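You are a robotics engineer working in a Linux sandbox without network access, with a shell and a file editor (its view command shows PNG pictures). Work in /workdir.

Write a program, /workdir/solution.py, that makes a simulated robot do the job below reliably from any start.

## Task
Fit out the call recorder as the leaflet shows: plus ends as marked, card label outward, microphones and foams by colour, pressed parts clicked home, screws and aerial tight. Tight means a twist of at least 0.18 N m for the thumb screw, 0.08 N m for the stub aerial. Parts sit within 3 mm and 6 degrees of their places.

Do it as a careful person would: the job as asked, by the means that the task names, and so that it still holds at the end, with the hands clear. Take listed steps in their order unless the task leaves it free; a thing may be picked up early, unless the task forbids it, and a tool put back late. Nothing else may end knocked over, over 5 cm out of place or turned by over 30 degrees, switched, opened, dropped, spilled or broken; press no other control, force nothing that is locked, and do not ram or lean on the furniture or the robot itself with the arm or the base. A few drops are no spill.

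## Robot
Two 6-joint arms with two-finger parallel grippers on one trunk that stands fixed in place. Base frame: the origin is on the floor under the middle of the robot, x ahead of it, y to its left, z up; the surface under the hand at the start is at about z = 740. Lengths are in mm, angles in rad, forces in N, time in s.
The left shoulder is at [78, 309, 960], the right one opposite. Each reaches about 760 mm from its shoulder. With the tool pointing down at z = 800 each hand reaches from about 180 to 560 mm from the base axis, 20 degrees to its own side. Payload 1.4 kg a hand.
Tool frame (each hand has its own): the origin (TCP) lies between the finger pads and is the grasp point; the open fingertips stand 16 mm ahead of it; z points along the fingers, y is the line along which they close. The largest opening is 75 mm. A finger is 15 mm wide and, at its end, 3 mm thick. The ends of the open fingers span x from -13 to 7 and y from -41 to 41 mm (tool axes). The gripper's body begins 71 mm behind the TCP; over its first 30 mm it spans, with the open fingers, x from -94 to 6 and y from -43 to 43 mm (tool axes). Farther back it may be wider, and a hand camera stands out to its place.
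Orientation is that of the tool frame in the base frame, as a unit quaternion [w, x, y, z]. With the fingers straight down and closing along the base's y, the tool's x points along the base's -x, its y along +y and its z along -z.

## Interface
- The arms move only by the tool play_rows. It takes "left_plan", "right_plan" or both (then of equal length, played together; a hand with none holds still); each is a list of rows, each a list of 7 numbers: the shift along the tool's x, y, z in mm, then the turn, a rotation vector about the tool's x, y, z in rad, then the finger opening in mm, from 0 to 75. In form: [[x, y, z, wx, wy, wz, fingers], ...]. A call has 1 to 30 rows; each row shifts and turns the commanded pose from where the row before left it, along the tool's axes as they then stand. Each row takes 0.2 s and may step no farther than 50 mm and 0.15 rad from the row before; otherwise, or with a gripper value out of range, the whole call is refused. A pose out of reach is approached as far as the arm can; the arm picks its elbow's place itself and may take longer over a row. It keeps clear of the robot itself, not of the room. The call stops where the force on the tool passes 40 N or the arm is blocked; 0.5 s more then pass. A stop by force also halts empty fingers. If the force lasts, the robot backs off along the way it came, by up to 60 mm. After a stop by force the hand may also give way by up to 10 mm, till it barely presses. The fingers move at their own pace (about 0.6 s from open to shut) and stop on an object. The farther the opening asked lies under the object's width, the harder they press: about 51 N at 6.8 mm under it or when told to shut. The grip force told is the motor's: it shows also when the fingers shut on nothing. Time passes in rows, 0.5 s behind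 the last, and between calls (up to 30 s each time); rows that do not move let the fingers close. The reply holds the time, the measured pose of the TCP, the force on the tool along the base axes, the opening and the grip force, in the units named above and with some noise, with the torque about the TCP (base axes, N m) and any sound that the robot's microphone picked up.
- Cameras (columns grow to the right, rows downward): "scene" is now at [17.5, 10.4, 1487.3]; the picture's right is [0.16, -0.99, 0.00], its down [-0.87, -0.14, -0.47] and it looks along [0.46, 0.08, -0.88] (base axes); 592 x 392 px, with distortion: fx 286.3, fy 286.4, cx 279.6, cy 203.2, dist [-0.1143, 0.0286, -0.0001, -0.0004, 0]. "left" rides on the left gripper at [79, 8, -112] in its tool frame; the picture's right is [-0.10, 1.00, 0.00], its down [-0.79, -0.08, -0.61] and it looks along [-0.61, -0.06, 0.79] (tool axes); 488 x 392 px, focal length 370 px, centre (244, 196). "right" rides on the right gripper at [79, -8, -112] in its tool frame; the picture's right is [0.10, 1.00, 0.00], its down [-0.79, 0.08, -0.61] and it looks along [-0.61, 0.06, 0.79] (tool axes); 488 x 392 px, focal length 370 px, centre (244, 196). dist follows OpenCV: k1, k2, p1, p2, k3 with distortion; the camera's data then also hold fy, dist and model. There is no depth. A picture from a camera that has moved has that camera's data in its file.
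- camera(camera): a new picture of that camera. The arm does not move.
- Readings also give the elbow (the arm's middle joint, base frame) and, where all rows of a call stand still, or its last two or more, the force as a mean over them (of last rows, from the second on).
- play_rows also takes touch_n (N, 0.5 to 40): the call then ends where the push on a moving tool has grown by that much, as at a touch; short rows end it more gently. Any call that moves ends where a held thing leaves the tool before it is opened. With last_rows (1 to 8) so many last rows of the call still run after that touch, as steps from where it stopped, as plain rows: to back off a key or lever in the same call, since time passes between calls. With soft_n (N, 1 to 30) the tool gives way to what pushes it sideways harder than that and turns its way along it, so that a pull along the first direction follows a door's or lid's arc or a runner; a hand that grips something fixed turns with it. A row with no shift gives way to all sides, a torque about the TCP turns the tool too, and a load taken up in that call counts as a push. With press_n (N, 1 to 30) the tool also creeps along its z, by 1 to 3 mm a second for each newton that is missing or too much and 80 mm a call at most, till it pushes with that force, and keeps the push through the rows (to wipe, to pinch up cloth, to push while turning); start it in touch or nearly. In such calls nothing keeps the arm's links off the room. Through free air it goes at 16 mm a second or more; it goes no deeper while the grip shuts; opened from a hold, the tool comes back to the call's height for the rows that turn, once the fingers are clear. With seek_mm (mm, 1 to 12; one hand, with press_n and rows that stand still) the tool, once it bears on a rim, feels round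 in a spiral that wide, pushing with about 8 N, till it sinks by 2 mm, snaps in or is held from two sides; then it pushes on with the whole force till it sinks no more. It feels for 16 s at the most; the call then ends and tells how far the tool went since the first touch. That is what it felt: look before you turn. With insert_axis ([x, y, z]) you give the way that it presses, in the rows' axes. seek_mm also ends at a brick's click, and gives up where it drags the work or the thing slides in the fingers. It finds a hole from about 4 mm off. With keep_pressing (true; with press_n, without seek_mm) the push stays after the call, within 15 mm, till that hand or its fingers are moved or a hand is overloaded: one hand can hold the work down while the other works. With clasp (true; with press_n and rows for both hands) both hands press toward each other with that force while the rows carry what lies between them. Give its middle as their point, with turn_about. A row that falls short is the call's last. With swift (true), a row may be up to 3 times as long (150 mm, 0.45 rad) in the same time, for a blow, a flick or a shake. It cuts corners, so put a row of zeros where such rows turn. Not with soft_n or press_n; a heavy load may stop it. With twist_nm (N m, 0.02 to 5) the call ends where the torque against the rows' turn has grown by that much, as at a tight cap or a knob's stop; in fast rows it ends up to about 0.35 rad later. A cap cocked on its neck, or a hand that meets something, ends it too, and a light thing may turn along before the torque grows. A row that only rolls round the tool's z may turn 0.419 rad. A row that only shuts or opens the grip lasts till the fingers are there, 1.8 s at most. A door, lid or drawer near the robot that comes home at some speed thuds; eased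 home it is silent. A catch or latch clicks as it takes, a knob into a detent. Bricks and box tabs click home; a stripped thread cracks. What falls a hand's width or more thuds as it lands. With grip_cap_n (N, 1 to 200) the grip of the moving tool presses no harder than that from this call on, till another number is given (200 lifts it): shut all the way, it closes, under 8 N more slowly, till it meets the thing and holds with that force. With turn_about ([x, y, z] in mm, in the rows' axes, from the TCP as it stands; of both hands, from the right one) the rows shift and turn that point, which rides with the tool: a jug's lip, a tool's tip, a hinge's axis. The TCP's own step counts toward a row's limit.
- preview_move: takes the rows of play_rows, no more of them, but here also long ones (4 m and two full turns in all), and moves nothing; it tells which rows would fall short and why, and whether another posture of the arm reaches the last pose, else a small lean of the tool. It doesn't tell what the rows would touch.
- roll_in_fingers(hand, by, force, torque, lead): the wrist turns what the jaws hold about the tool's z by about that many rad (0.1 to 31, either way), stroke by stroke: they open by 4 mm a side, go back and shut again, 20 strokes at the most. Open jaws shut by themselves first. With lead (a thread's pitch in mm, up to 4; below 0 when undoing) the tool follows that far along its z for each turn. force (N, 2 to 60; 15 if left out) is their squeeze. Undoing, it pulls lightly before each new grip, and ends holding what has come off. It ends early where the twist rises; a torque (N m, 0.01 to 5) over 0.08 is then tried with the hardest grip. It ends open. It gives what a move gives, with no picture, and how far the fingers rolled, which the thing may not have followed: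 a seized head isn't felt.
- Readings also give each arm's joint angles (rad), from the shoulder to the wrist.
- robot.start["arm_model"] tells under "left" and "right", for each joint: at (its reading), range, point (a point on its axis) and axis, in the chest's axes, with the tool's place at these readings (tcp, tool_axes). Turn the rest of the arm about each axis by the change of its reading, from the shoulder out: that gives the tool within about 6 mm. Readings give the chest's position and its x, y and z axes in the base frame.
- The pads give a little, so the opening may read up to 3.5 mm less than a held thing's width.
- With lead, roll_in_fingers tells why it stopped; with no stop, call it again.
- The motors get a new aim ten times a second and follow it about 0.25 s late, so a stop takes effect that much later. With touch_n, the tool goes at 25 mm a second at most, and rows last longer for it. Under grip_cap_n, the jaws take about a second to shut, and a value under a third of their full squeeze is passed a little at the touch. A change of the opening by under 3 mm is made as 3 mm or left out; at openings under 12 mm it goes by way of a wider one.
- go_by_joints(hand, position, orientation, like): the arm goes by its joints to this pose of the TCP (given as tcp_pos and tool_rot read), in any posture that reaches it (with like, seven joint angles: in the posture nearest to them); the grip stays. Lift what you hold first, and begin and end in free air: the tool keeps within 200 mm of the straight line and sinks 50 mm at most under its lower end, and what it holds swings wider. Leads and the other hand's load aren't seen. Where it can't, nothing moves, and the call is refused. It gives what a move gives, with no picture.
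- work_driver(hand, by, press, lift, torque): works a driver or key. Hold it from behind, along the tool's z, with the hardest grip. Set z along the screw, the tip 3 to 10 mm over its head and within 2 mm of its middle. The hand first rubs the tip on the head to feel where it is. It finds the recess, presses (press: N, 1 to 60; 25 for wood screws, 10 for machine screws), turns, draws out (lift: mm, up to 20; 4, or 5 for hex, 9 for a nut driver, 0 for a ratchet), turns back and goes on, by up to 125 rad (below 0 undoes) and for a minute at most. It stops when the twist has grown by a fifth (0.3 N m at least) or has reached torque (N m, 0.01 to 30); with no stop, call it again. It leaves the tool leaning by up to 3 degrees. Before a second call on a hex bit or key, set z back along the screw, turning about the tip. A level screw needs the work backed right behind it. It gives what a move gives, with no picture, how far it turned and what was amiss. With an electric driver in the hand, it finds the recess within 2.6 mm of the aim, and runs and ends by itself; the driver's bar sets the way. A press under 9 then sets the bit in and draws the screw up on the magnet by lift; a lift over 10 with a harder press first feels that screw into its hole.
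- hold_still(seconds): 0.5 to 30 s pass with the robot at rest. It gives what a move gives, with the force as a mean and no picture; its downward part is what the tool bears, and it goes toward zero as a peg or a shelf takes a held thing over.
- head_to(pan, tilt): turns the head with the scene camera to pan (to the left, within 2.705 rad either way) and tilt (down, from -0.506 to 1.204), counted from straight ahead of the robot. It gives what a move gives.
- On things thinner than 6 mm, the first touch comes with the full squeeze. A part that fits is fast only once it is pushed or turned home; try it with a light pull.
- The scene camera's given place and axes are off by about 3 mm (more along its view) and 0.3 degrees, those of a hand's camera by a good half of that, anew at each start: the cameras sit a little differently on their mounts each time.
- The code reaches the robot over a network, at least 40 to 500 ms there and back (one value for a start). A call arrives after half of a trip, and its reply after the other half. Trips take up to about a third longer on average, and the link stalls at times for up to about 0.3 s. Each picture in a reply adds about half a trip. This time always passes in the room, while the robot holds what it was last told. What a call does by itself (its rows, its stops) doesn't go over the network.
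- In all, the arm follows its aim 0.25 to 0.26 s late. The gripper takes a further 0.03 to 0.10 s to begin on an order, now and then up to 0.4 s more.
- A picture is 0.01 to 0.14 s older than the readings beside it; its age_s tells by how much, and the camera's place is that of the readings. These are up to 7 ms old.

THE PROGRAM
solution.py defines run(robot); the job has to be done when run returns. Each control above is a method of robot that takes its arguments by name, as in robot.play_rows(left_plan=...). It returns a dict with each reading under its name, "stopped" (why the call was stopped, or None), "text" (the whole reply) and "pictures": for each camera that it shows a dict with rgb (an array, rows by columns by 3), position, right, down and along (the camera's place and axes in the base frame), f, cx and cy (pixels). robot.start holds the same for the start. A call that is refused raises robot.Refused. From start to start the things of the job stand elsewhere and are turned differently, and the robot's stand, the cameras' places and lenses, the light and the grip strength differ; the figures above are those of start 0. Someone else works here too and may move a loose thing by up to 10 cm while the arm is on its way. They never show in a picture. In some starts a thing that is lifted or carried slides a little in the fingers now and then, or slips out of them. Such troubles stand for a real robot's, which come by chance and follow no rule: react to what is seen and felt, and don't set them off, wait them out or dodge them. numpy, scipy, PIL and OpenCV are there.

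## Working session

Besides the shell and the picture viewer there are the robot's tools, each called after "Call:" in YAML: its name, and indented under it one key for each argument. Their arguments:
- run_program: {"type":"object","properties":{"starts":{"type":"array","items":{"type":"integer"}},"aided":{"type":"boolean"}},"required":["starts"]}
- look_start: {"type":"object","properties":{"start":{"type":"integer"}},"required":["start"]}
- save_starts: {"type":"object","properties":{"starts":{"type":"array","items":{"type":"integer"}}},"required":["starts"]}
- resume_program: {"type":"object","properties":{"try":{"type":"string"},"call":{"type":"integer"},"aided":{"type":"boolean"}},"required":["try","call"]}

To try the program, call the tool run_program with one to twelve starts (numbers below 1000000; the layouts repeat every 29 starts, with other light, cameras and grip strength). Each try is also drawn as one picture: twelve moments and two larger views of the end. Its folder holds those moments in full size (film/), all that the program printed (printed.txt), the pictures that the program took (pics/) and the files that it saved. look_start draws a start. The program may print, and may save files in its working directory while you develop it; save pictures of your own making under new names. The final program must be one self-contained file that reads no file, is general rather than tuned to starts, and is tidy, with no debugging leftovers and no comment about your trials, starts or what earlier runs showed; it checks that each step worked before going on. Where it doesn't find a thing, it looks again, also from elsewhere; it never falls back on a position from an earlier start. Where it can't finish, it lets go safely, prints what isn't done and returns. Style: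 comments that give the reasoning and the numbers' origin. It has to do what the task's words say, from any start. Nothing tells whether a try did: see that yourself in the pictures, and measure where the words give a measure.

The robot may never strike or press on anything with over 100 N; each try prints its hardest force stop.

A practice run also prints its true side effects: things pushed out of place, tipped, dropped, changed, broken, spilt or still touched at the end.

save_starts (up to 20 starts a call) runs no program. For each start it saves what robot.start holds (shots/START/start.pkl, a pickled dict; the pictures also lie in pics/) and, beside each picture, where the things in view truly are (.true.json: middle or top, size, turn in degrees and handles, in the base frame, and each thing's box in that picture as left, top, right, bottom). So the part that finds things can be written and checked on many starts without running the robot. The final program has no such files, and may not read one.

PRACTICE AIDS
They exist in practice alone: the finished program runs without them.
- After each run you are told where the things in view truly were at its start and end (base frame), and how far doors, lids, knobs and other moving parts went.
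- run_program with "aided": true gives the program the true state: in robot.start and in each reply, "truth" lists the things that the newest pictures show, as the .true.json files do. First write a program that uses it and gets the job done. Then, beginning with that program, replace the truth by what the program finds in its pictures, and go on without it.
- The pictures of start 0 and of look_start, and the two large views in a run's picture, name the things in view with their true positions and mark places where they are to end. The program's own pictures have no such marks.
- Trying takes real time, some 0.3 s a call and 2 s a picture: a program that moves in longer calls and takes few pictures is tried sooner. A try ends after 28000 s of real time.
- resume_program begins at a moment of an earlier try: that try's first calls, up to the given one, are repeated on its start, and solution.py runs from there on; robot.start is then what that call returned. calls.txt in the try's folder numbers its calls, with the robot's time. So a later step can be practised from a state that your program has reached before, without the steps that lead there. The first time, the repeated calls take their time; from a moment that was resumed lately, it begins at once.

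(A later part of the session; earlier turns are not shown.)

```bash
cd /workdir/dev; sed -n 160,193p p2_models.py; sed -n 1,75p p3_vision.py
```

```text
                   [WHITE, WHITE, WHITE, ORANGE, WHITE, WHITE, WHITE], [(9.5, 0, 30)], [(0, None), (1.571, 9.5)])
SCREW = make_round([(11.4, 31.8), (12.75, 33.1), (12.75, 44.4), (11.4, 45.8)], [BLACK] * 5,
                   [(3, 0, 23), (6, 23, 32), (12.7, 32, 46)], [(1.571, 12.6), (1.26, 9), (np.pi, None), (0, 0)],
                   steel=[(1.7, 0), (2.7, 1.5), (2.7, 23), (6, 23), (6, 31.8)], twin=38.8)
AERIAL = make_round([(10.4, 0), (10.4, 4.7), (10.4, 20), (4.4, 27), (4.4, 60.2), (3.4, 68.3)],
                    [BRASS, BRASS] + [BLACK] * 5, [(10.5, 0, 23), (4.5, 23, 69)], [(0, None), (1.571, 10.5), (1.71, 7.5)])
MICROPHONES = {"red": make_microphone(RED), "yellow": make_microphone(YELLOW)}
FOAMS = {"red": make_foam(RED), "yellow": make_foam(YELLOW)}

# A finger's sections: z, x of its far edge, y of its inner and outer faces. Its near face is at x = 6.2.
SECTIONS = np.array([(-61, -76, 3.1, 24.5), (-53.1, -66.5, 3.1, 25.25), (-10.6, -29.6, 0.97, 7.55),
                     (2.7, -16.8, 0, 5.17), (16.2, -4.65, 0.03, 2.8)])


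def make_finger(s):
    m = Mesh()
    m.loft([[(x, s * a, z), (6.2, s * a, z), (6.2, s * b, z), (x, s * b, z)][::s] for z, x, a, b in SECTIONS], [BLACK] * 6)
    return m.done()


def make_cover(*box):
    m = Mesh()
    m.box(*box, BLACK, sure=False)
    return m.done()


FINGERS = {s: make_finger(s) for s in (-1, 1)}
RACK, BODY = make_cover((-12, 6.5), (-31, 31), (-72, -61)), make_cover((-92, 4), (-43, 43), (-105, -71))


def hand_meshes(side, opening):
    """The fingers, the rack that the hand's camera sees on the outer one, and the gripper's body."""
    return [*((FINGERS[s], shift(0, s * opening / 2, 0)) for s in (-1, 1)),
            (RACK, shift(0, side * (opening / 2 - 6), 0)), (BODY, np.eye(4))]
from p2_models import *

# ------------------------------------------------------------------ vision
# Things are found by drawing their models into a picture and moving them till
# the drawn edges lie on the picture's edges.
# Brightness and two colour differences; colour weighs more as shading spares it.
OPPONENT = np.float32([[0.33, 0.34, 0.33], [0.9, -0.9, 0], [0.4, 0.4, -0.8]])


class View:
    """A picture as a pinhole camera at `pose` (x right, y down, z along) sees it."""

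    def __init__(self, rgb, f, centre, pose):
        self.rgb, self.f, self.centre, self.pose = rgb, f, np.array(centre, float), pose
        self.size = np.array(rgb.shape[1::-1])
        self.raw, self.tones = rgb, rgb @ OPPONENT.T
        self.robot = []     # (mesh, pose in the camera's frame) of robot parts in view
        self.blind = np.zeros(rgb.shape[:2], np.uint8)      # pixels that tell nothing
        self.table = self.blind == 0                        # pixels with the table behind them

    def develop(self, gain):
        self.rgb = self.raw * gain
        self.tones = self.rgb @ OPPONENT.T

    def pixels(self, local):
        return self.f * local[..., :2] / np.maximum(local[..., 2:], 1.0) + self.centre

    def project(self, points):
        return self.pixels(apply(inv(self.pose), points))

    def rays(self, uv):
        uv = (np.asarray(uv, float) - self.centre) / self.f
        return np.concatenate([uv, np.ones_like(uv[..., :1])], -1) @ self.pose[:3, :3].T

    def at_height(self, uv, z):
        d = self.rays(uv)
        return self.pose[:3, 3] + d * (z - self.pose[2, 3]) / np.minimum(d[..., 2:], -1e-3)

    def window(self, mesh, pose, margin):
        """Corners of the part of the picture that holds this mesh."""
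        uv = self.project(apply(pose, mesh.points))
        low = np.clip(uv.min(0) - margin, 0, self.size - 2).astype(int)
        return low, np.clip(uv.max(0) + margin + 1, low + 2, self.size).astype(int)


class Drawing:
    """What a view would show of items = [(mesh, pose), ...] and the robot.
    owner is the item's index, -1 for the table and -2 for the robot."""

    def __init__(self, view, items, window=None):
        self.low, high = window or (np.zeros(2, int), view.size)
        shape = tuple((high - self.low)[::-1])
        self.f = view.f
        self.centre = view.centre - self.low
        self.near = np.zeros(shape, np.float32)     # 1 / depth
        self.owner = np.full(shape, -1, np.int16)
        self.rgb = np.empty(shape + (3,), np.float32)
        self.rgb[:] = PAINTS[MAT]
        self.paint = np.full(shape, MAT, np.uint8)
        self.up = view.pose[2, :3]
        back = inv(view.pose)
        for k, (mesh, pose) in enumerate(items):
            self.add(mesh, back @ pose, k)
        for mesh, local in view.robot:
            self.add(mesh, local, -2)

    def add(self, mesh, local, owner):
        P = apply(local, mesh.points)
        N = mesh.normal @ local[:3, :3].T
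        first = mesh.start[:-1]
        away = (N * P[first]).sum(1)
        uv = self.f * P[:, :2] / np.maximum(P[:, 2:], 5.0) + self.centre
        size = self.near.shape[::-1]
        low = np.clip(np.floor(np.minimum.reduceat(uv, first)), 0, size).astype(int)
        high = np.clip(np.ceil(np.maximum.reduceat(uv, first)) + 1, 0, size).astype(int)
```

```bash
cd /workdir/dev; cat p4_arm.py
```

```text
from p3_vision import *


def log(*a):  # DEV
    pass  # DEV


# --------------------------------------------------------------------- arm
# Joint angles q are counted from the posture with the upper arm upright and
# the tool straight down; the lengths are those of robot.start["arm_model"].
HALF = np.pi / 2
LOW = np.array([-2.58, -1.536, 0.035 - HALF, -1.536 - HALF, -1.536, -2.059])
HIGH = np.array([2.58, 2.059, 3.054 - HALF, 1.536 - HALF, 1.536, 2.059])
LINKS = [(Z, (0, 0, 0)), (Y, (20, 0, 0)), (Y, (0, 0, 264)), (Y, (245, 0, 60)), (X, (0, 0, -74)), (Z, (0, 0, 0))]
DOWN = turn(np.pi * Y)
FLANGE = DOWN @ shift(44, 0, 166.3)
FOREARM, BEND = np.hypot(245, 60), np.arctan2(245, 60)
# The hand cameras' mean places on the tool; each start's own is measured.
MOUNT = {"left": shift(78.55, 8.07, -110.89) @ turn((-0.4940, -0.5450, 1.6024)),
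         "right": shift(79.19, -7.81, -111.47) @ turn((-0.5327, -0.4831, 1.4159))}
# Measured on the joints: stiffness in N mm / rad; the lag behind the command that
# friction causes, its scatter, and half the play between motor and link, in rad.
STIFF = np.array([80, 80, 80, 10, 10, 10]) * 1e3
DRAG = np.array([5.5, 19, 14, 12, 12, 10]) * 1e-3
SCATTER = np.array([2.2, 5, 5, 4, 3.5, 3.5]) * 1e-3
PLAY = np.array([3, 0, 0, 0, 1.5, 1.5]) * 1e-3
# What a fit of joint offsets and the foot's place leaves over, in mm and rad.
STRAY = np.repeat([0.6, 0.003], 3)
JOINT_SETS = [np.flatnonzero([k >> j & 1 for j in range(6)]) for k in range(1, 64)]


def chain(q):
    """The six joints' frames and the tool's, seen from the arm's foot."""
    frames, T = [], np.eye(4)
    for (axis, offset), angle in zip(LINKS, q):
        step = turn(axis * angle)
        step[:3, 3] = offset
        T = T @ step
        frames.append(T)
    return frames + [T @ FLANGE]


def angles(T):
    """The inverse of chain() with the elbow up; None out of reach."""
    wrist = T[:3, 3] - T[:3, :3] @ (44, 0, 166.3)
    swing = np.arctan2(wrist[1], wrist[0])
    M = (turn(-swing * Z) @ T @ DOWN)[:3, :3]
    pitch = np.arctan2(M[0, 2], M[2, 2])
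    x, z = np.hypot(*wrist[:2]) - 20 + 74 * np.sin(pitch), wrist[2] + 74 * np.cos(pitch)
    cos = (x * x + z * z - 264 ** 2 - FOREARM ** 2) / (2 * 264 * FOREARM)
    if abs(cos) > 1:
        return None
    elbow = np.arccos(cos)
    shoulder = np.arctan2(x, z) - np.arctan2(FOREARM * np.sin(elbow), 264 + FOREARM * cos)
    return np.array([swing, shoulder, elbow - BEND, pitch - shoulder - elbow + BEND,
                     np.arcsin(min(max(-M[1, 2], -1), 1)), np.arctan2(M[1, 0], M[1, 1])])


def slack(q):
    """How far a posture is from the joints' ends and from the stretched elbow."""
    return float(min((q - LOW).min(), (HIGH - q).min(), 0.35 * (q[2] + BEND - 0.12)))


def jacobian(frames, point):
    """Shift of a point, and the turn, for each joint (base axes)."""
    axes = np.array([F[:3, :3] @ axis for F, (axis, _) in zip(frames, LINKS)])
    return np.vstack([np.cross(axes, point - np.array([F[:3, 3] for F in frames[:6]])).T, axes.T])


def finger_balls():
    """Balls (x, y, z, radius) that fill the finger on the +y side when shut."""
    balls = []
    for z in (14.8, 10, 5, 0, -6, -13, -21, -30, -40, -50, -60):
        far, inner, outer = (np.interp(z, SECTIONS[:, 0], SECTIONS[:, k]) for k in (1, 2, 3))
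        r = (outer - inner) / 2
        balls += [(x, inner + r, z, r) for x in np.linspace(far + r, 6.4 - r, int((6.4 - far) / (4 + r)) + 1)]
    return np.array(balls)


FINGER = finger_balls()
PALM = np.array([(x, y, -86, 15) for x in (-79, -56, -33, -9) for y in (-29, -10, 10, 29)]
                + [(x, y, z, 4) for x in (-90, 2) for y in np.linspace(-40, 40, 7) for z in (-75, -97)]
                + [(x, y, z, r) for x, z, r in ((-86, -67, 7), (-74, -56, 6)) for y in np.linspace(-36, 36, 7)]     # a rack
                + [(-44, 0, z, 34) for z in (-115, -140, -166)]
                + [(x, 0, -124, 10) for x in range(-5, 80, 14)]       # the camera's stalk
                + [(86, 0, -122, 26)], float)                         # the camera, on either hand


def hand_balls(opening):
    finger = FINGER + (0, opening / 2, 0, 0)
    return np.vstack([finger, finger * (1, -1, 1, 1), PALM])


def moved(T, balls):
    return np.c_[apply(T, balls[:, :3]), balls[:, 3]]


def read_pose(reply, name):
    T = shift(reply[name + "_tcp_pos"])
    T[:3, :3] = Rotation.from_quat(np.roll(reply[name + "_tool_rot"], -1)).as_matrix()
    return T


def camera_pose(picture):
    return frame(picture["right"], picture["along"], picture["position"])


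class Obstacles:
    """Boxes and cylinders, as (pose, half sizes, is round), and the table."""

    def __init__(self, solids, balls=None):
        self.poses = np.array([s[0] for s in solids]).reshape(-1, 4, 4)
        self.half = np.array([s[1] for s in solids], float).reshape(-1, 3)
        self.round = np.array([s[2] for s in solids], bool)
        self.span = np.einsum("kij,kj->ki", np.abs(self.poses[:, :3, :3]), self.half)
        self.balls = balls      # the other arm

    def distances(self, balls, far=30.0, table=True):
        """Each ball's distance from the nearest obstacle, `far` at most."""
        p, r = balls[:, :3], balls[:, 3]
        out = np.minimum(p[:, 2] - TABLE, far + r) if table else far + r
        close = (np.abs(p[:, None] - self.poses[:, :3, 3]) < self.span + (r + far)[:, None, None]).all(-1)
        i, k = np.nonzero(close)
        local = np.abs(np.einsum("ni,nij->nj", p[i] - self.poses[k, :3, 3], self.poses[k, :3, :3]))
        local[:, 0] = np.where(self.round[k], np.hypot(local[:, 0], local[:, 1]), local[:, 0])
        local[self.round[k], 1] = -1e3
        d = local - self.half[k]
        np.minimum.at(out, i, np.sqrt((np.maximum(d, 0) ** 2).sum(1)) + np.minimum(d.max(1, initial=-1e3), 0))
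        if self.balls is not None:
            # The robot keeps its arms apart by itself; 20 mm more spares it that.
            big = np.flatnonzero(r > 12)
            apart = np.linalg.norm(p[big, None] - self.balls[:, :3], axis=-1) - self.balls[:, 3]
            out[big] = np.minimum(out[big], apart.min(1) - 20)
        return out - r

    def clearance(self, balls, **options):
        return float(self.distances(balls, **options).min())


class Belief:
    """A Kalman filter over the errors of arms, cameras and things. Each look
    ties a thing to a camera, and so mends both by what is least sure."""

    def __init__(self):
        self.cov, self.nodes = np.zeros((0, 0)), []

    def add(self, node, spread):
        node.slot = slice(len(self.cov), len(self.cov) + len(spread))
        self.cov = np.pad(self.cov, (0, len(spread)))
        self.nodes.append(node)
        self.reset(node.slot, spread)

    def reset(self, slot, spread):
        self.cov[slot] = self.cov[:, slot] = 0
        self.loosen(slot, spread)

    def loosen(self, slot, spread):
        self.cov[slot, slot] += np.diag(np.square(spread))

    def update(self, A, S, x, C):
        """A maps the errors to a motion of covariance S, which was found to be x with covariance C."""
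        K = self.cov @ A.T @ np.linalg.inv(S)
        self.cov -= K @ (S - C) @ K.T
        self.cov = (self.cov + self.cov.T) / 2
        for node in self.nodes:
            node.correct(K[node.slot] @ x)


class Body:
    """A thing or the head's camera. It lies at `local` on its parent: the
    base (None), another thing or a hand."""

    def __init__(self, belief, name, kind=None):
        self.belief, self.name, self.kind = belief, name, kind
        self.parent, self.local = None, np.eye(4)
        self.known = self.sure = self.fitted = False        # sure: a hand's camera has seen it there
        self.unseen = None      # which spots of the table are still to be searched for it
        belief.add(self, np.zeros(6))

    @property
    def base(self):
        return np.eye(4) if self.parent is None else self.parent.pose

    @property
    def pose(self):
        return self.base @ self.local

    @property
    def centre(self):
        return apply(self.pose, self.kind.middle if self.kind else np.zeros(3))

    @property
    def item(self):
        return self.kind.mesh, self.pose

    def rides(self, other):
        return self.parent is other or (isinstance(self.parent, Body) and self.parent.rides(other))

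    def put(self, pose, spread, parent=None):
        """Sets the pose, with its scatter in the parent's axes."""
        self.parent, self.known = parent, True
        self.local = inv(self.base) @ pose
        self.belief.reset(self.slot, spread)

    def motion(self, point):
        """How each error of the filter moves a point of this body."""
        A = np.zeros((6, len(self.belief.cov))) if self.parent is None else self.parent.motion(point)
        A[:, self.slot] = lever(self.base, self.centre, point)
        return A

    def correct(self, x):
        self.local = about(apply(self.local, self.kind.middle if self.kind else np.zeros(3)), x) @ self.local


class Arm:
    """One arm. All poses are true ones: the readings' errors (an offset on each
    joint, a misplaced foot and a stray rest at the tool) are measured by eye."""

    def __init__(self, robot, belief, name):
        self.robot, self.belief, self.name = robot, belief, name
        self.side = 1 if name == "left" else -1
        self.stand = shift(60, 300 * self.side, 960)
        self.error = np.zeros(18)
        belief.add(self, np.r_[[0.015, 0.015, 0.015, 0.035, 0.035, 0.04], [5] * 3, [0.01] * 3, STRAY])
        self.correct(self.error)
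        self.mount = MOUNT[name]
        self.q = np.zeros(6)
        self.drag, self.bias = DRAG.copy(), np.zeros(6)     # each joint's lag is learnt: bias +- drag
        self.heard = ""
        self.load, self.load_at = np.zeros(3), np.zeros(3)      # the force it is to exert, and where on the tool
        self.take(robot.start)
        self.grip = min(self.width, 75)
        self.aim = self.motors.copy()           # the commanded joint angles

    def correct(self, x):
        self.error = self.error + x
        self.foot, self.stray = self.stand @ nudge(self.error[6:12]), nudge(self.error[12:])

    def motion(self, point):
        frames, A = self.frames(self.q), np.zeros((6, len(self.belief.cov)))
        A[:, self.slot] = np.hstack([jacobian(frames, point), lever(self.foot, self.foot[:3, 3], point),
                                     lever(frames[-1], frames[-1][:3, 3], point)])
        return A

    def take(self, reply):
        s, a = self.side, np.radians(np.degrees(reply[self.name + "_joint angles"]).round(1))
        self.weigh(np.array([-s * a[0], a[1], a[3] - HALF, a[4] - HALF, s * (a[5] - HALF), s * a[6]]),
                   read_pose(reply, self.name))
        self.width = reply[self.name + "_grip_width"]
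        self.reply = reply

    def weigh(self, q, read):
        """The angles come in steps of 0.1 degrees (0.6 mrad of error), the tool's
        place to 0.1 mm and its turn to 0.8 mrad; all are weighed together."""
        frames = [self.stand @ F for F in chain(q)]
        T = frames[-1]
        J, noise = jacobian(frames, T[:3, 3]), np.diag((np.repeat([0.1, 8e-4], 3) / 6e-4) ** 2)
        self.motors = q + J.T @ np.linalg.solve(J @ J.T + noise, np.r_[(read - T)[:3, 3], rotvec(read @ inv(T))])
        q = np.clip(self.q, self.motors - PLAY, self.motors + PLAY)
        # The stray error and the bias belong to a posture, so they fade as the arm moves on.
        keep, part = np.exp(-norm(q - self.q) / 0.7), slice(self.slot.stop - 6, self.slot.stop)
        self.belief.cov[part] *= keep
        self.belief.cov[:, part] *= keep
        self.belief.loosen(part, STRAY * np.sqrt(1 - keep ** 2))
        self.correct(np.r_[np.zeros(12), (keep - 1) * self.error[12:]])
        self.q, self.bias = q, self.bias * keep

    def frames(self, q):
        frames = [self.foot @ F for F in chain(q + self.error[:6])]
        return frames[:6] + [frames[6] @ self.stray]

    @property
    def pose(self):
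        return self.frames(self.q)[-1]

    @property
    def told(self):
        """The tool's pose as the robot itself reckons it."""
        return self.stand @ chain(self.motors)[-1]

    def solve(self, T, margin=0.07):
        """The readings that put the tool at T, if it can go there."""
        q = angles(inv(self.foot) @ T @ inv(self.stray))
        if q is None or slack(q) < margin or slack(q - self.error[:6]) < margin:
            return None
        return q - self.error[:6]

    def balls(self, q, hand):
        """The arm as balls, given those that ride on the tool."""
        frames = self.frames(q)
        shoulder, elbow, wrist, bend = (frames[k][:3, 3] for k in (1, 2, 3, 4))
        along = np.linspace(0.2, 1, 5)[:, None]
        links = np.vstack([shoulder + (elbow - shoulder) * along, elbow + (wrist - elbow) * along,
                           bend + 40 * frames[3][:3, 0]])
        return np.vstack([moved(frames[-1], hand), np.c_[links, np.full(len(links), 46)]])

    def play(self, aims, **options):
        """Sends commanded joint angles as rows, cut to the rows' limits."""
        rows, last = [], self.aim
        T = chain(last)[-1]
        for aim in aims:
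            # A command beyond the joints' ends would be cut short, and the count of rows lost.
            aim = np.clip(aim, np.maximum(LOW + 0.01, [-9, -9, 0.1 - BEND, -9, -9, -9]), HIGH - 0.01)
            n = int(np.abs(aim - last).max() / 0.14) + 1
            while True:
                poses = [chain(last + (aim - last) * k / n)[-1] for k in range(1, n + 1)]
                steps = [gap(A, B) for A, B in zip([T] + poses, poses)]
                if all(norm(s[:3]) < 48 and norm(s[3:]) < 0.145 for s in steps):
                    break
                n += 1
            rows += [[*map(float, s), float(self.grip)] for s in steps]
            last, T = aim, poses[-1]
        self.aim = last.copy()
        for k in range(0, len(rows), 30):
            self.take(self.robot.play_rows(**{self.name + "_plan": rows[k:k + 30]}, **options))
            self.heard += self.reply["text"]
            if self.reply["stopped"]:
                self.aim = self.motors.copy()       # as the robot has it after a stop
                return False
            if "out of reach" in self.reply["text"]:
                self.resync()
                self.reply["stopped"] = "a row fell short"
                return False
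        return True

    def resync(self):
        """Rows are relative, so where the command isn't known it is set anew."""
        T = self.told
        self.aim = self.motors.copy()
        self.take(self.robot.go_by_joints(hand=self.name, position=T[:3, 3].tolist(),
                                          orientation=np.roll(Rotation.from_matrix(T[:3, :3]).as_quat(), 1).tolist()))

    def sag(self, q):
        """What the command must lead by, friction aside, for the joints to bear the load."""
        frames = self.frames(q)
        return self.bias + self.load @ jacobian(frames, apply(frames[-1], self.load_at))[:3] / STIFF

    def follow(self, path, rest=2, **options):
        """Goes along joint angles, leading each joint by its friction."""
        aims, last, full = [], self.q, self.drag + PLAY
        lead = np.clip(self.aim - self.q - self.sag(self.q), -full, full)
        for q in path:
            lead = np.where(np.abs(q - last) > 1e-3, np.sign(q - last) * full, lead)
            aims.append(q + lead + self.sag(q))
            last = q
        return self.play(aims + aims[-1:] * rest, **options)

    def step(self, joints, moves):
        """Moves these joints alone. The others are eased toward the middle of their friction, which holds them."""
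        sag = self.sag(self.q)
        aim = self.motors + sag + np.clip(self.aim - self.motors - sag, -0.4 * self.drag, 0.4 * self.drag)
        aim[joints] = (self.q + sag)[joints] + moves + np.sign(moves) * (self.drag + PLAY)[joints]
        return self.play([aim] * 3)

    def trim(self, tip, goal, within, tries=8, drift=(0, 0)):
        """Brings the tool's point `tip` to where it is at the pose `goal`, within so much sideways
        (of a line that drifts by `drift` for each mm down), in height, in tilt and in yaw. The joints
        stick and slip, so each try moves only those that will do and that scatter least.
        Returns the last miss, in units of `within`."""
        scale = np.eye(6)
        scale[:2, 2] = drift
        scale /= np.array(within)[[0, 0, 1, 2, 2, 3], None]

        def size(e):
            return max(norm(e[:2]), abs(e[2]), norm(e[3:5]), abs(e[5]))

        stuck = 0
        for k in range(tries + 1):
            frames = self.frames(self.q)
            point = apply(frames[-1], tip)
            miss = scale @ np.r_[apply(goal, tip) - point, rotvec(goal @ inv(frames[-1]))]
            log("   trim", miss / np.diag(scale) * (1, 1, 1, 1e3, 1e3, 1e3), self.bias * 1e3)  # DEV
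            if size(miss) < 1 or k == tries:
                break
            J, options = scale @ jacobian(frames, point), []
            for joints in JOINT_SETS:
                moves = np.linalg.lstsq(J[:, joints], miss, rcond=None)[0]
                rest = size(miss - J[:, joints] @ moves)
                options.append((30 * max(rest - 0.8, 0) + rest + norm(J[:, joints] * SCATTER[joints]) + 5 * norm(moves), joints, moves))
            _, joints, moves = min(options, key=lambda o: o[0])
            log("     move", joints + 1, moves * 1e3)  # DEV
            before, ways = self.motors, np.sign(moves)
            if np.abs(moves).max() > 0.15 or stuck > 2 or not self.step(joints, moves):
                break
            # A hand that stays far off, try after try, rests on something.
            stuck = stuck + 1 if norm(self.motors - before) < 0.15 * norm(moves) and norm(moves) > 0.02 else 0
            late = (self.aim - self.motors - self.sag(self.q))[joints] - ways * self.drag[joints]
            late = np.clip(late + 4e-3 * ways * (np.abs(self.motors - before)[joints] < 1e-3), -0.01, 0.01)
            self.bias[joints] += 0.35 * late
            self.drag[joints] = np.clip(self.drag[joints] + 0.12 * ways * late, 0.6 * DRAG[joints], 1.5 * DRAG[joints])
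        return size(miss)

    def arc(self, tip):
        """Where the point `tip` goes, and the shoulder's turn, for each mm that the shoulder alone lowers it."""
        frames = self.frames(self.q)
        way = jacobian(frames, apply(frames[-1], tip))[:3, 1]
        return way / -way[2], 1 / -way[2]

    def dip(self, tip, depth):
        """Lowers the hand by the shoulder alone, which keeps the other joints where they were trimmed."""
        return self.step([1], depth * self.arc(tip)[1])

    def bear(self, tip, q, forces):
        """Stays at the angles q and pushes down at `tip` with each force in turn. Every joint
        gets just the lead that its share of the force needs, so nothing is shoved sideways."""
        frames = self.frames(q)
        share = -jacobian(frames, apply(frames[-1], tip))[2] / STIFF
        return self.play([q + self.sag(q) + share * f + np.clip(share * f, -DRAG, DRAG) * [0, 1, 1, 0, 0, 0] for f in forces])

    def line(self, T, step=15.0):
        """Joint angles along the straight way to T; None if it leaves the reach."""
        start = self.pose
        way = gap(start, T)
        n = int(max(norm(way[:3]) / step, norm(way[3:]) / 0.08)) + 1
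        path = [self.solve(start @ nudge(way * k / n), 0.02) for k in range(1, n + 1)]
        return None if any(q is None for q in path) else path

    def set_grip(self, opening, **options):
        self.grip = opening
        return self.play([self.aim], **options)
```

```bash
cd /workdir/dev; cat p5_world.py
```

```text
from p4_arm import *

# ------------------------------------------------------------------- world
HEAD_TILT = 1.03        # with it the head's camera sees the table from edge to edge
RESTING = np.array([1, 1, 0.02, 0.001, 0.001, 0.012])       # scatter of a thing on a level top, for each mm sideways
TUMBLE = np.array([0, 0, 3, 0.15, 0.15, 0.1])               # and what is added where it may be caught aslant


class World:
    """What the robot believes of the room, and how it looks at it."""

    def __init__(self, robot):
        self.robot, self.belief = robot, Belief()
        self.arms = [Arm(robot, self.belief, name) for name in ("left", "right")]
        self.head = Body(self.belief, "head")
        self.told_head = camera_pose(robot.start["pictures"]["scene"])
        self.head.put(self.told_head, np.repeat([3.5, 0.005], 3))
        self.table = self.spots = None      # two opposite corners, and points all over it
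        self.gains = {}
        self.things = []
        # They are looked for in this order: large and plain things first.
        self.case, self.lid = self.add("case", CASE), self.add("lid", LID)
        self.board, self.block = self.add("board", BOARD), self.add("block", BLOCK)
        self.leaflet = self.add("leaflet", LEAFLET)
        self.foams = {c: self.add(c + " foam", kind) for c, kind in FOAMS.items()}
        self.microphones = {c: self.add(c + " microphone", kind) for c, kind in MICROPHONES.items()}
        self.cells = [self.add(f"cell {k + 1}", CELL) for k in range(4)]
        self.aerial = self.add("aerial", AERIAL)
        self.screws = [self.add(f"screw {k + 1}", SCREW) for k in range(2)]
        self.card, self.drier = self.add("card", CARD), self.add("drier", DRIER)
        for arm in self.arms:
            self.measure_mount(arm, robot.start["pictures"][arm.name])

    def add(self, name, kind):
        self.things.append(Body(self.belief, name, kind))
        return self.things[-1]

    def known(self, but=()):
        return [b for b in self.things if b.known and b not in but]

    def items(self, but=()):
        return [b.item for b in self.known(but)]

    def other(self, arm):
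        return self.arms[arm is self.arms[0]]

    def held(self, arm):
        return next((b for b in self.things if b.parent is arm), None)

    def inside(self, points):
        """How far points lie inside the table's edge."""
        return np.minimum(points[..., :2] - self.table[0], self.table[1] - points[..., :2]).min(-1)

    def ground(self, points, but=()):
        """The height of the top that lies under each point."""
        points = np.atleast_2d(points)
        z = np.full(len(points), TABLE)
        for b in self.known(but):
            for pose, half, _ in b.kind.solids if b.kind.big and b is not self.leaflet else ():
                if half[0] > 100 and half[1] > 15:
                    T = b.pose @ pose
                    over = (np.abs(apply(inv(T), points)[:, :2]) < half[:2]).all(1)
                    z[over] = np.maximum(z[over], T[2, 3] + half[2])
        return z

    # ---------------------------------------------------------- pictures
    def measure_mount(self, arm, picture):
        """Finds the camera's place on the hand from the fingers' outlines. It
        differs from the mean by about 1 mm, 2 mm along the view, and 2 mrad."""
        rgb = picture["rgb"].astype(np.float32)
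        rgb *= PAINTS[MAT] / np.percentile(rgb.reshape(-1, 3), 70, axis=0).astype(np.float32)
        view = View(rgb, picture["f"], (picture["cx"] - 0.5, picture["cy"] - 0.5), MOUNT[arm.name])
        items = hand_meshes(arm.side, arm.width)
        prior, x = np.diag(np.array([1, 1, 2.2, 0.0025, 0.0025, 0.0025]) ** -2.0), np.zeros(6)
        for reach, blur in ((12, 6), (8, 3), (6, 2), (4, 1.4), (3, 1), (3, 0.8)):
            view.pose, H, g = MOUNT[arm.name] @ nudge(x), prior.copy(), prior @ x
            for k in (0, 1):
                outline, local = Outline(view, items, k, most=300), inv(view.pose) @ items[k][1]
                outline.search(reach)
                now = outline.offsets(local)
                miss, weight = outline.match(now, blur)
                weight *= (np.linalg.norm(outline.step, axis=1) > 50) / (1 + blur ** 2)
                J = np.array([(outline.offsets(inv(nudge(d)) @ local) - now) / d.sum() for d in STEPS]).T
                H, g = H + J.T @ (J * weight[:, None]), g + J.T @ (weight * miss)
            x -= np.linalg.solve(H, g)
        arm.mount = MOUNT[arm.name] @ nudge(x)

    def look(self, carrier):
        """A new picture from an arm or the head, taken at rest."""
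        if carrier is self.head:
            return self.view(carrier, self.robot.camera(camera="scene")["pictures"]["scene"])
        for _ in range(3):      # the joints creep on for about a second
            before, picture = carrier.told, self.robot.camera(camera=carrier.name)["pictures"][carrier.name]
            carrier.take(self.robot.hold_still(seconds=0.5))
            log("still?", gap(before, carrier.told) * (1, 1, 1, 1e3, 1e3, 1e3))  # DEV
            if norm(gap(before, carrier.told)[:3]) < 0.5:
                break
        return self.view(carrier, picture)

    def view(self, carrier, picture):
        rgb, f = picture["rgb"].astype(np.float32), picture["f"]
        centre = np.array([picture["cx"], picture["cy"]]) - 0.5
        blind = np.zeros(rgb.shape[:2], np.uint8)
        if picture.get("dist") is not None:
            K = np.array([[f, 0, centre[0]], [0, picture["fy"], centre[1]], [0, 0, 1]])
            centre = centre + 30        # room for the corners, which the lens draws in
            maps = cv2.initUndistortRectifyMap(K, np.array(picture["dist"], float), None, np.array(
                [[f, 0, centre[0]], [0, f, centre[1]], [0, 0, 1]]), (rgb.shape[1] + 60, rgb.shape[0] + 60), cv2.CV_32FC1)
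            rgb = np.maximum(cv2.remap(rgb, *maps, cv2.INTER_CUBIC, borderMode=cv2.BORDER_REPLICATE), 0)
            blind = cv2.remap(blind, *maps, cv2.INTER_NEAREST, borderValue=1)
        if carrier is self.head:
            told = camera_pose(picture)
            self.head.local, self.told_head = self.head.local @ inv(self.told_head) @ told, told
        view = View(rgb, f, centre, None)
        view.carrier, view.blind = carrier, blind
        self.aim_view(view)
        for arm in self.arms:
            if arm is carrier:
                view.robot = [(mesh, inv(arm.mount) @ pose) for mesh, pose in hand_meshes(arm.side, arm.width)]
            else:
                balls = moved(inv(view.pose), arm.balls(arm.q, hand_balls(arm.width)))
                for ball in balls[balls[:, 2] > 40]:
                    u, v = np.clip(view.pixels(ball[:3]), -9999, 9999).astype(int)
                    cv2.circle(blind, (int(u), int(v)), int((1.25 * ball[3] + 8) * f / ball[2]) + 1, 1, -1)
        self.balance(view)
        return view

    def aim_view(self, view):
        view.pose = self.head.pose if view.carrier is self.head else view.carrier.pose @ view.carrier.mount

    def balance(self, view):
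        """Scales the colours so that the bare table looks like MAT, and marks where the table is."""
        h, w = view.blind.shape
        spots = view.at_height(np.stack(np.meshgrid(np.arange(w), np.arange(h)), -1), TABLE)[..., :2]
        if self.table is None:
            bare = (np.abs(spots - (500, 0)) < (230, 520)).all(-1)      # within the arms' reach there is table
        else:
            bare = view.table = self.inside(spots) > 0
        bare = bare & (view.blind == 0) & (Drawing(view, self.items()).owner == -1)
        if bare.sum() > 8000 or view.carrier not in self.gains:
            values = view.raw[bare if bare.sum() > 500 else view.blind == 0]
            level = values.sum(1)
            low, high = np.percentile(level, (40, 85))          # shadows and strays are left out
            self.gains[view.carrier] = PAINTS[MAT] / np.median(values[(level >= low) & (level <= high)], 0)
        view.develop(self.gains[view.carrier])
        if self.table is None:
            like = (misfit(cv2.blur(view.rgb, (3, 3)), MAT) < 0.8) & (view.blind == 0)
            like &= (np.abs(spots - (550, 0)) < (420, 720)).all(-1)
            like = cv2.morphologyEx(like.astype(np.uint8), cv2.MORPH_OPEN, np.ones((7, 7), np.uint8))
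            _, labels, stats, _ = cv2.connectedComponentsWithStats(like)
            self.table = np.percentile(spots[labels == 1 + stats[1:, 4].argmax()], (0.1, 99.9), axis=0)
            spots = np.mgrid[150:850:50, -700:701:50, TABLE:TABLE + 1].reshape(3, -1).T
            self.spots = spots[self.inside(spots) > 10]
            self.spots[:, 2] += 15
            self.balance(view)

    # ----------------------------------------------------------- measuring
    def doubt(self, view, body):
        """How the filter's errors move a body against a camera, and the covariance
        of that motion with what one look may be off by: some tenths of a pixel
        in an outline mislead most along the line of sight."""
        centre = body.centre
        A = body.motion(centre) - view.carrier.motion(centre)
        ray = centre - view.pose[:3, 3]
        pixel_size = norm(ray) / view.f
        noise = np.diag(np.repeat([0.3 * pixel_size, (0.35 if body.kind.big else 0.7) * pixel_size / body.kind.size], 3) ** 2)
        noise[:3, :3] += np.outer(ray, ray) * ((0.6 if body.kind.big else 0.7) * pixel_size / body.kind.size) ** 2
        return A, A @ self.belief.cov @ A.T + noise

    def sight(self, view, body, moved_by=0.0, enough=0.42, guesses=()):
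        """Measures a body in a view. If it may have slid, by `moved_by` mm, it may also have tilted, lie end for end
        or be at one of the poses `guesses`. Returns the share of its outline that was found, or 0 if that wasn't enough."""
        self.aim_view(view)
        group = [body] + [b for b in self.known() if b.rides(body)]
        others, cov, slid = self.items(group), self.belief.cov, self.freedom(body) * moved_by
        # Each account is a pose, its further scatter, and how much better it has to fit than the first.
        twins = [body.pose @ body.kind.twin] if moved_by and body.kind.twin is not None and body.pose[2, 2] < 0.9 else []
        accounts = [(body.pose, 0 * slid, 0.0)]
        if moved_by:
            accounts += [(T, slid, 0.06) for T in [*twins, *guesses, body.pose]]
            accounts += [(T, slid + TUMBLE, 0.1) for T in [body.pose, *guesses[:1]] if not body.kind.big]
        enough *= 0.7 if body.kind.soft else 1      # a foam's edges are faint, and a grip shifts them
        best = -np.inf, 0.0, cov, body.local, None
        for k, (pose, spread, handicap) in enumerate(accounts):
            self.belief.cov, body.local = cov.copy(), inv(body.base) @ pose
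            self.belief.loosen(body.slot, spread)
            A, S = self.doubt(view, body)
            found = fit(view, [b.item for b in group], others, body.centre, S)
            if found and found[1] >= enough:
                x, support, H, count = found
                # Even a wrong outline finds some edges by chance; a long one that fits tells the more.
                merit = support - 0.004 * x @ np.linalg.solve(S, x)
                evidence = count * (merit - handicap - 0.7 * enough)
                if evidence > best[0]:
                    best = evidence, merit, self.belief.cov, body.local, (A, S, x, np.linalg.inv(np.linalg.inv(S) + H))
            if best[1] > 0.68 and k >= len(twins):
                break
        _, merit, self.belief.cov, body.local, measured = best
        if measured:
            self.belief.update(*measured)
            self.aim_view(view)
        return max(merit, 0.01) if measured else 0.0

    def shares(self, view):
        """How much of each known thing a view should show, 0 to 1; nothing of small things far off."""
        self.aim_view(view)
        things, owner, out = self.known(), Drawing(view, self.items()).owner, {}
        for body in things:
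            local = apply(inv(view.pose) @ body.pose, body.kind.dots[0])
            uv = view.pixels(local)
            own = [k for k, b in enumerate(things) if b is body or b.rides(body)]
            out[body] = np.mean(((uv > 2) & (uv < view.size - 3)).all(1) & (local[:, 2] < (700 if body.kind.big else 480))
                                & (local[:, 2] > 40) & np.isin(pixel(owner, uv), own) & (pixel(view.blind, uv) == 0))
        return out

    def review(self, view):
        """Measures all that a hand's view should show, and searches it for what is missing."""
        shares = self.shares(view)
        for body in self.known([self.leaflet]):
            if shares[body] > (0.25 if body.kind.big else 0.55) and not (body.fitted and not body.kind.big):
                if self.sight(view, body, 3 if body.sure else 6):
                    body.sure = True
                elif shares[body] > (0.6 if body.kind.big else 0.7) and not (body.fitted or isinstance(body.parent, Arm)):
                    if not body.sure:
                        self.lose(body)
                    body.sure = False
        for body, rivals in self.search(view, [b for b in self.things if not b.known and not b.kind.big]).items():
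            if self.shares(view)[body] > 0.55:
                body.known = body.sure = bool(self.sight(view, body, 3, guesses=rivals))
        local = apply(inv(view.pose), self.spots)
        uv, drawing = view.pixels(local), Drawing(view, self.items())
        seen = (((uv > 25) & (uv < view.size - 25)).all(1) & (local[:, 2] > 0) & (local[:, 2] < 480)
                & (pixel(drawing.near, uv) * (local[:, 2] - 25) < 1) & (pixel(view.blind, uv) == 0))
        for body in self.things:
            body.unseen = (body.unseen | body.sure) & (~seen | body.known)

    def lose(self, body):
        """A thing isn't where it was thought to be; it may be anywhere."""
        log("lost", body.name)
        body.local, body.parent = body.pose, None
        body.known = body.sure = False

    def freedom(self, body):
        """How a body may shift and turn, in its parent's axes, for each mm that it slides."""
        if isinstance(body.parent, Arm):        # flat pads hold it in their plane, where it slides mostly downward
            x, _, z = np.maximum(np.abs(body.base[2, :3]), 0.4)
            return np.array([x, 0.05, z, 0.003, 0.03, 0.01])
        if body is self.leaflet:
            return np.array([2, 2, 0.5, 0.001, 0.004, 0.01])        # its stand isn't known exactly
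        if body.kind.big:
            return RESTING * (1, 1, 1, 0.1, 0.1, 0.6)
        return np.array([1, 1, 0.15, 0.01, 0.01, 0.035])

    # ----------------------------------------------------------- searching
    def candidates(self, clues, body):
        """The likeliest ways for a body to rest in a view: [(score, mean, pose), ...]."""
        view, kind = clues.view, body.kind
        maps = clues.maps(kind)
        radius = kind.size * view.f / max(view.pose[2, 3] - TABLE, 60) * 0.85
        heat = cv2.GaussianBlur(np.maximum(maps[0].max(0), 0), (0, 0), 0.3 * radius)
        v, u = np.nonzero((heat >= cv2.dilate(heat, np.ones((5, 5), np.uint8))) & (heat > 0.04))
        seeds = np.c_[u, v][np.argsort(-heat[v, u])]
        seeds = seeds[:5 if kind.big else 16]
        spread = square(9) * 0.65 * radius
        uv, seed = (seeds[:, None] + spread).reshape(-1, 2), np.repeat(np.arange(len(seeds)), len(spread))
        levels = [TABLE] if kind.big else np.unique(np.r_[TABLE, self.ground(view.at_height(uv, TABLE + 25), [body]).round(1)])
        found = {}
        for r, (tilt, height) in enumerate(kind.rests if len(uv) else ()):
            centres = np.vstack([view.at_height(uv, z + height) for z in levels])
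            z = centres[:, 2] - height
            fits = kind.big | (np.abs(self.ground(centres, [body]) - z) < 0.2)
            if height < kind.length / 2 - 1 and not tilt:
                fits &= z > TABLE + 25          # sunk into a hole, which only the block and the case have
            centres, owner = centres[fits], np.tile(seed, len(levels))[fits]
            if body is self.leaflet:
                yaws = [0.0]                    # it faces the robot
            else:
                yaws = np.arange(0, 2 * np.pi / max(kind.turns, 1), np.pi / 8) if tilt or kind.turns else [0.0]
            for yaw in yaws if len(centres) else ():
                total = clues.weigh(kind, maps, turn(yaw * Z) @ turn(tilt * Y), centres, 2)[0]
                for s in np.unique(owner):
                    k = np.where(owner == s, total, -np.inf).argmax()
                    key = (s, r, len(yaws) > 1 and int(yaw / np.pi * 2 + 0.01))
                    if key not in found or total[k] > found[key][0]:
                        found[key] = total[k], centres[k], yaw, tilt
        out = []
        for _, centre, yaw, tilt in sorted(found.values(), key=lambda f: -f[0])[:8]:
            for step in (1, 0.6, 0.35, 0.2, 0.1):
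                centres = centre + np.c_[square(5) * kind.size * 0.2 * step, np.zeros(25)]
                tries = [(clues.weigh(kind, maps, turn(a * Z) @ turn(tilt * Y), centres), a)
                         for a in (yaw + step * np.array([0, -0.25, 0.25]) if tilt or kind.turns else [yaw])]
                (total, mean, _), yaw = max(tries, key=lambda t: t[0][0].max())
                centre = centres[total.argmax()]
            # Where it is a close call, a thing that can stand is taken to stand.
            out.append((total.max() * (1 if tilt else 1.1), mean[total.argmax()], shift(centre) @ turn(yaw * Z) @ turn(tilt * Y) @ shift(-kind.middle)))
        return sorted(out, key=lambda c: -c[0])

    def search(self, view, bodies):
        """Looks for unknown bodies anywhere in a view. Parts resemble each other, so whichever explains
        most takes its place first. Returns those found, each with other ways in which it may rest there."""
        if not bodies:
            return {}
        self.aim_view(view)
        clues, found = Clues(view, self.items(), 1 if view.carrier is self.head else 4), {}
        queue = [[np.inf, None, b] for b in bodies]
        while queue:
            # Large things come first and in their order, as the others lie on and behind them.
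            _, poses, body = queue[0] if queue[0][2].kind.big else max(queue, key=lambda e: e[0])
            if poses is None:
                scores, means, poses = zip(*(self.candidates(clues, body) or [(0, 0, None)]))
                for e in queue:
                    if e[2].kind is body.kind:
                        e[:2] = scores[0], poses
                if means[0] < (0.5 if body.kind.big else 0.12):
                    queue = [e for e in queue if e[2].kind is not body.kind]
                continue
            queue = [[score, None, b] for score, _, b in queue if b is not body]
            self.anchor(view, body, poses[0])
            if body.kind.big:
                self.sight(view, body, enough=0.25)
            if body is self.lid:
                self.read_lid(view)
            clues.explain(self.items(), view.window(body.kind.mesh, body.pose, 6))
            found[body] = [T for T in poses if norm(apply(T, body.kind.middle) - body.centre) < body.kind.size
                           and T[:3, 2] @ body.pose[:3, 2] < 0.97][:4]
        return found

    def read_lid(self, view):
        """Only its lettering tells the lid's sides apart. The bold line is on its -y side."""
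        ink = []
        for y in (-34, 34):
            strip = apply(inv(view.pose) @ self.lid.pose, np.c_[square(40) * (70, 16) + (0, y), np.full(1600, 23)])
            grey = pixel(view.rgb.sum(-1), view.pixels(strip))
            ink.append(np.maximum(grey - np.median(grey), 0).mean())
        log("ink", ink)  # DEV
        if ink[1] > ink[0]:
            self.lid.local = self.lid.local @ turn(np.pi * Z)

    def anchor(self, view, body, pose):
        """Puts a body where a view shows it; sideways it shares that camera's errors."""
        body.put(pose, np.zeros(6))
        A = view.carrier.motion(body.centre) * np.array([1, 1, 0, 0, 0, 1])[:, None]
        cov = self.belief.cov
        cov[body.slot] = A @ cov
        cov[:, body.slot] = cov @ A.T
        self.belief.loosen(body.slot, self.freedom(body) * (2 + 0.005 * norm(body.centre - view.pose[:3, 3])))
```

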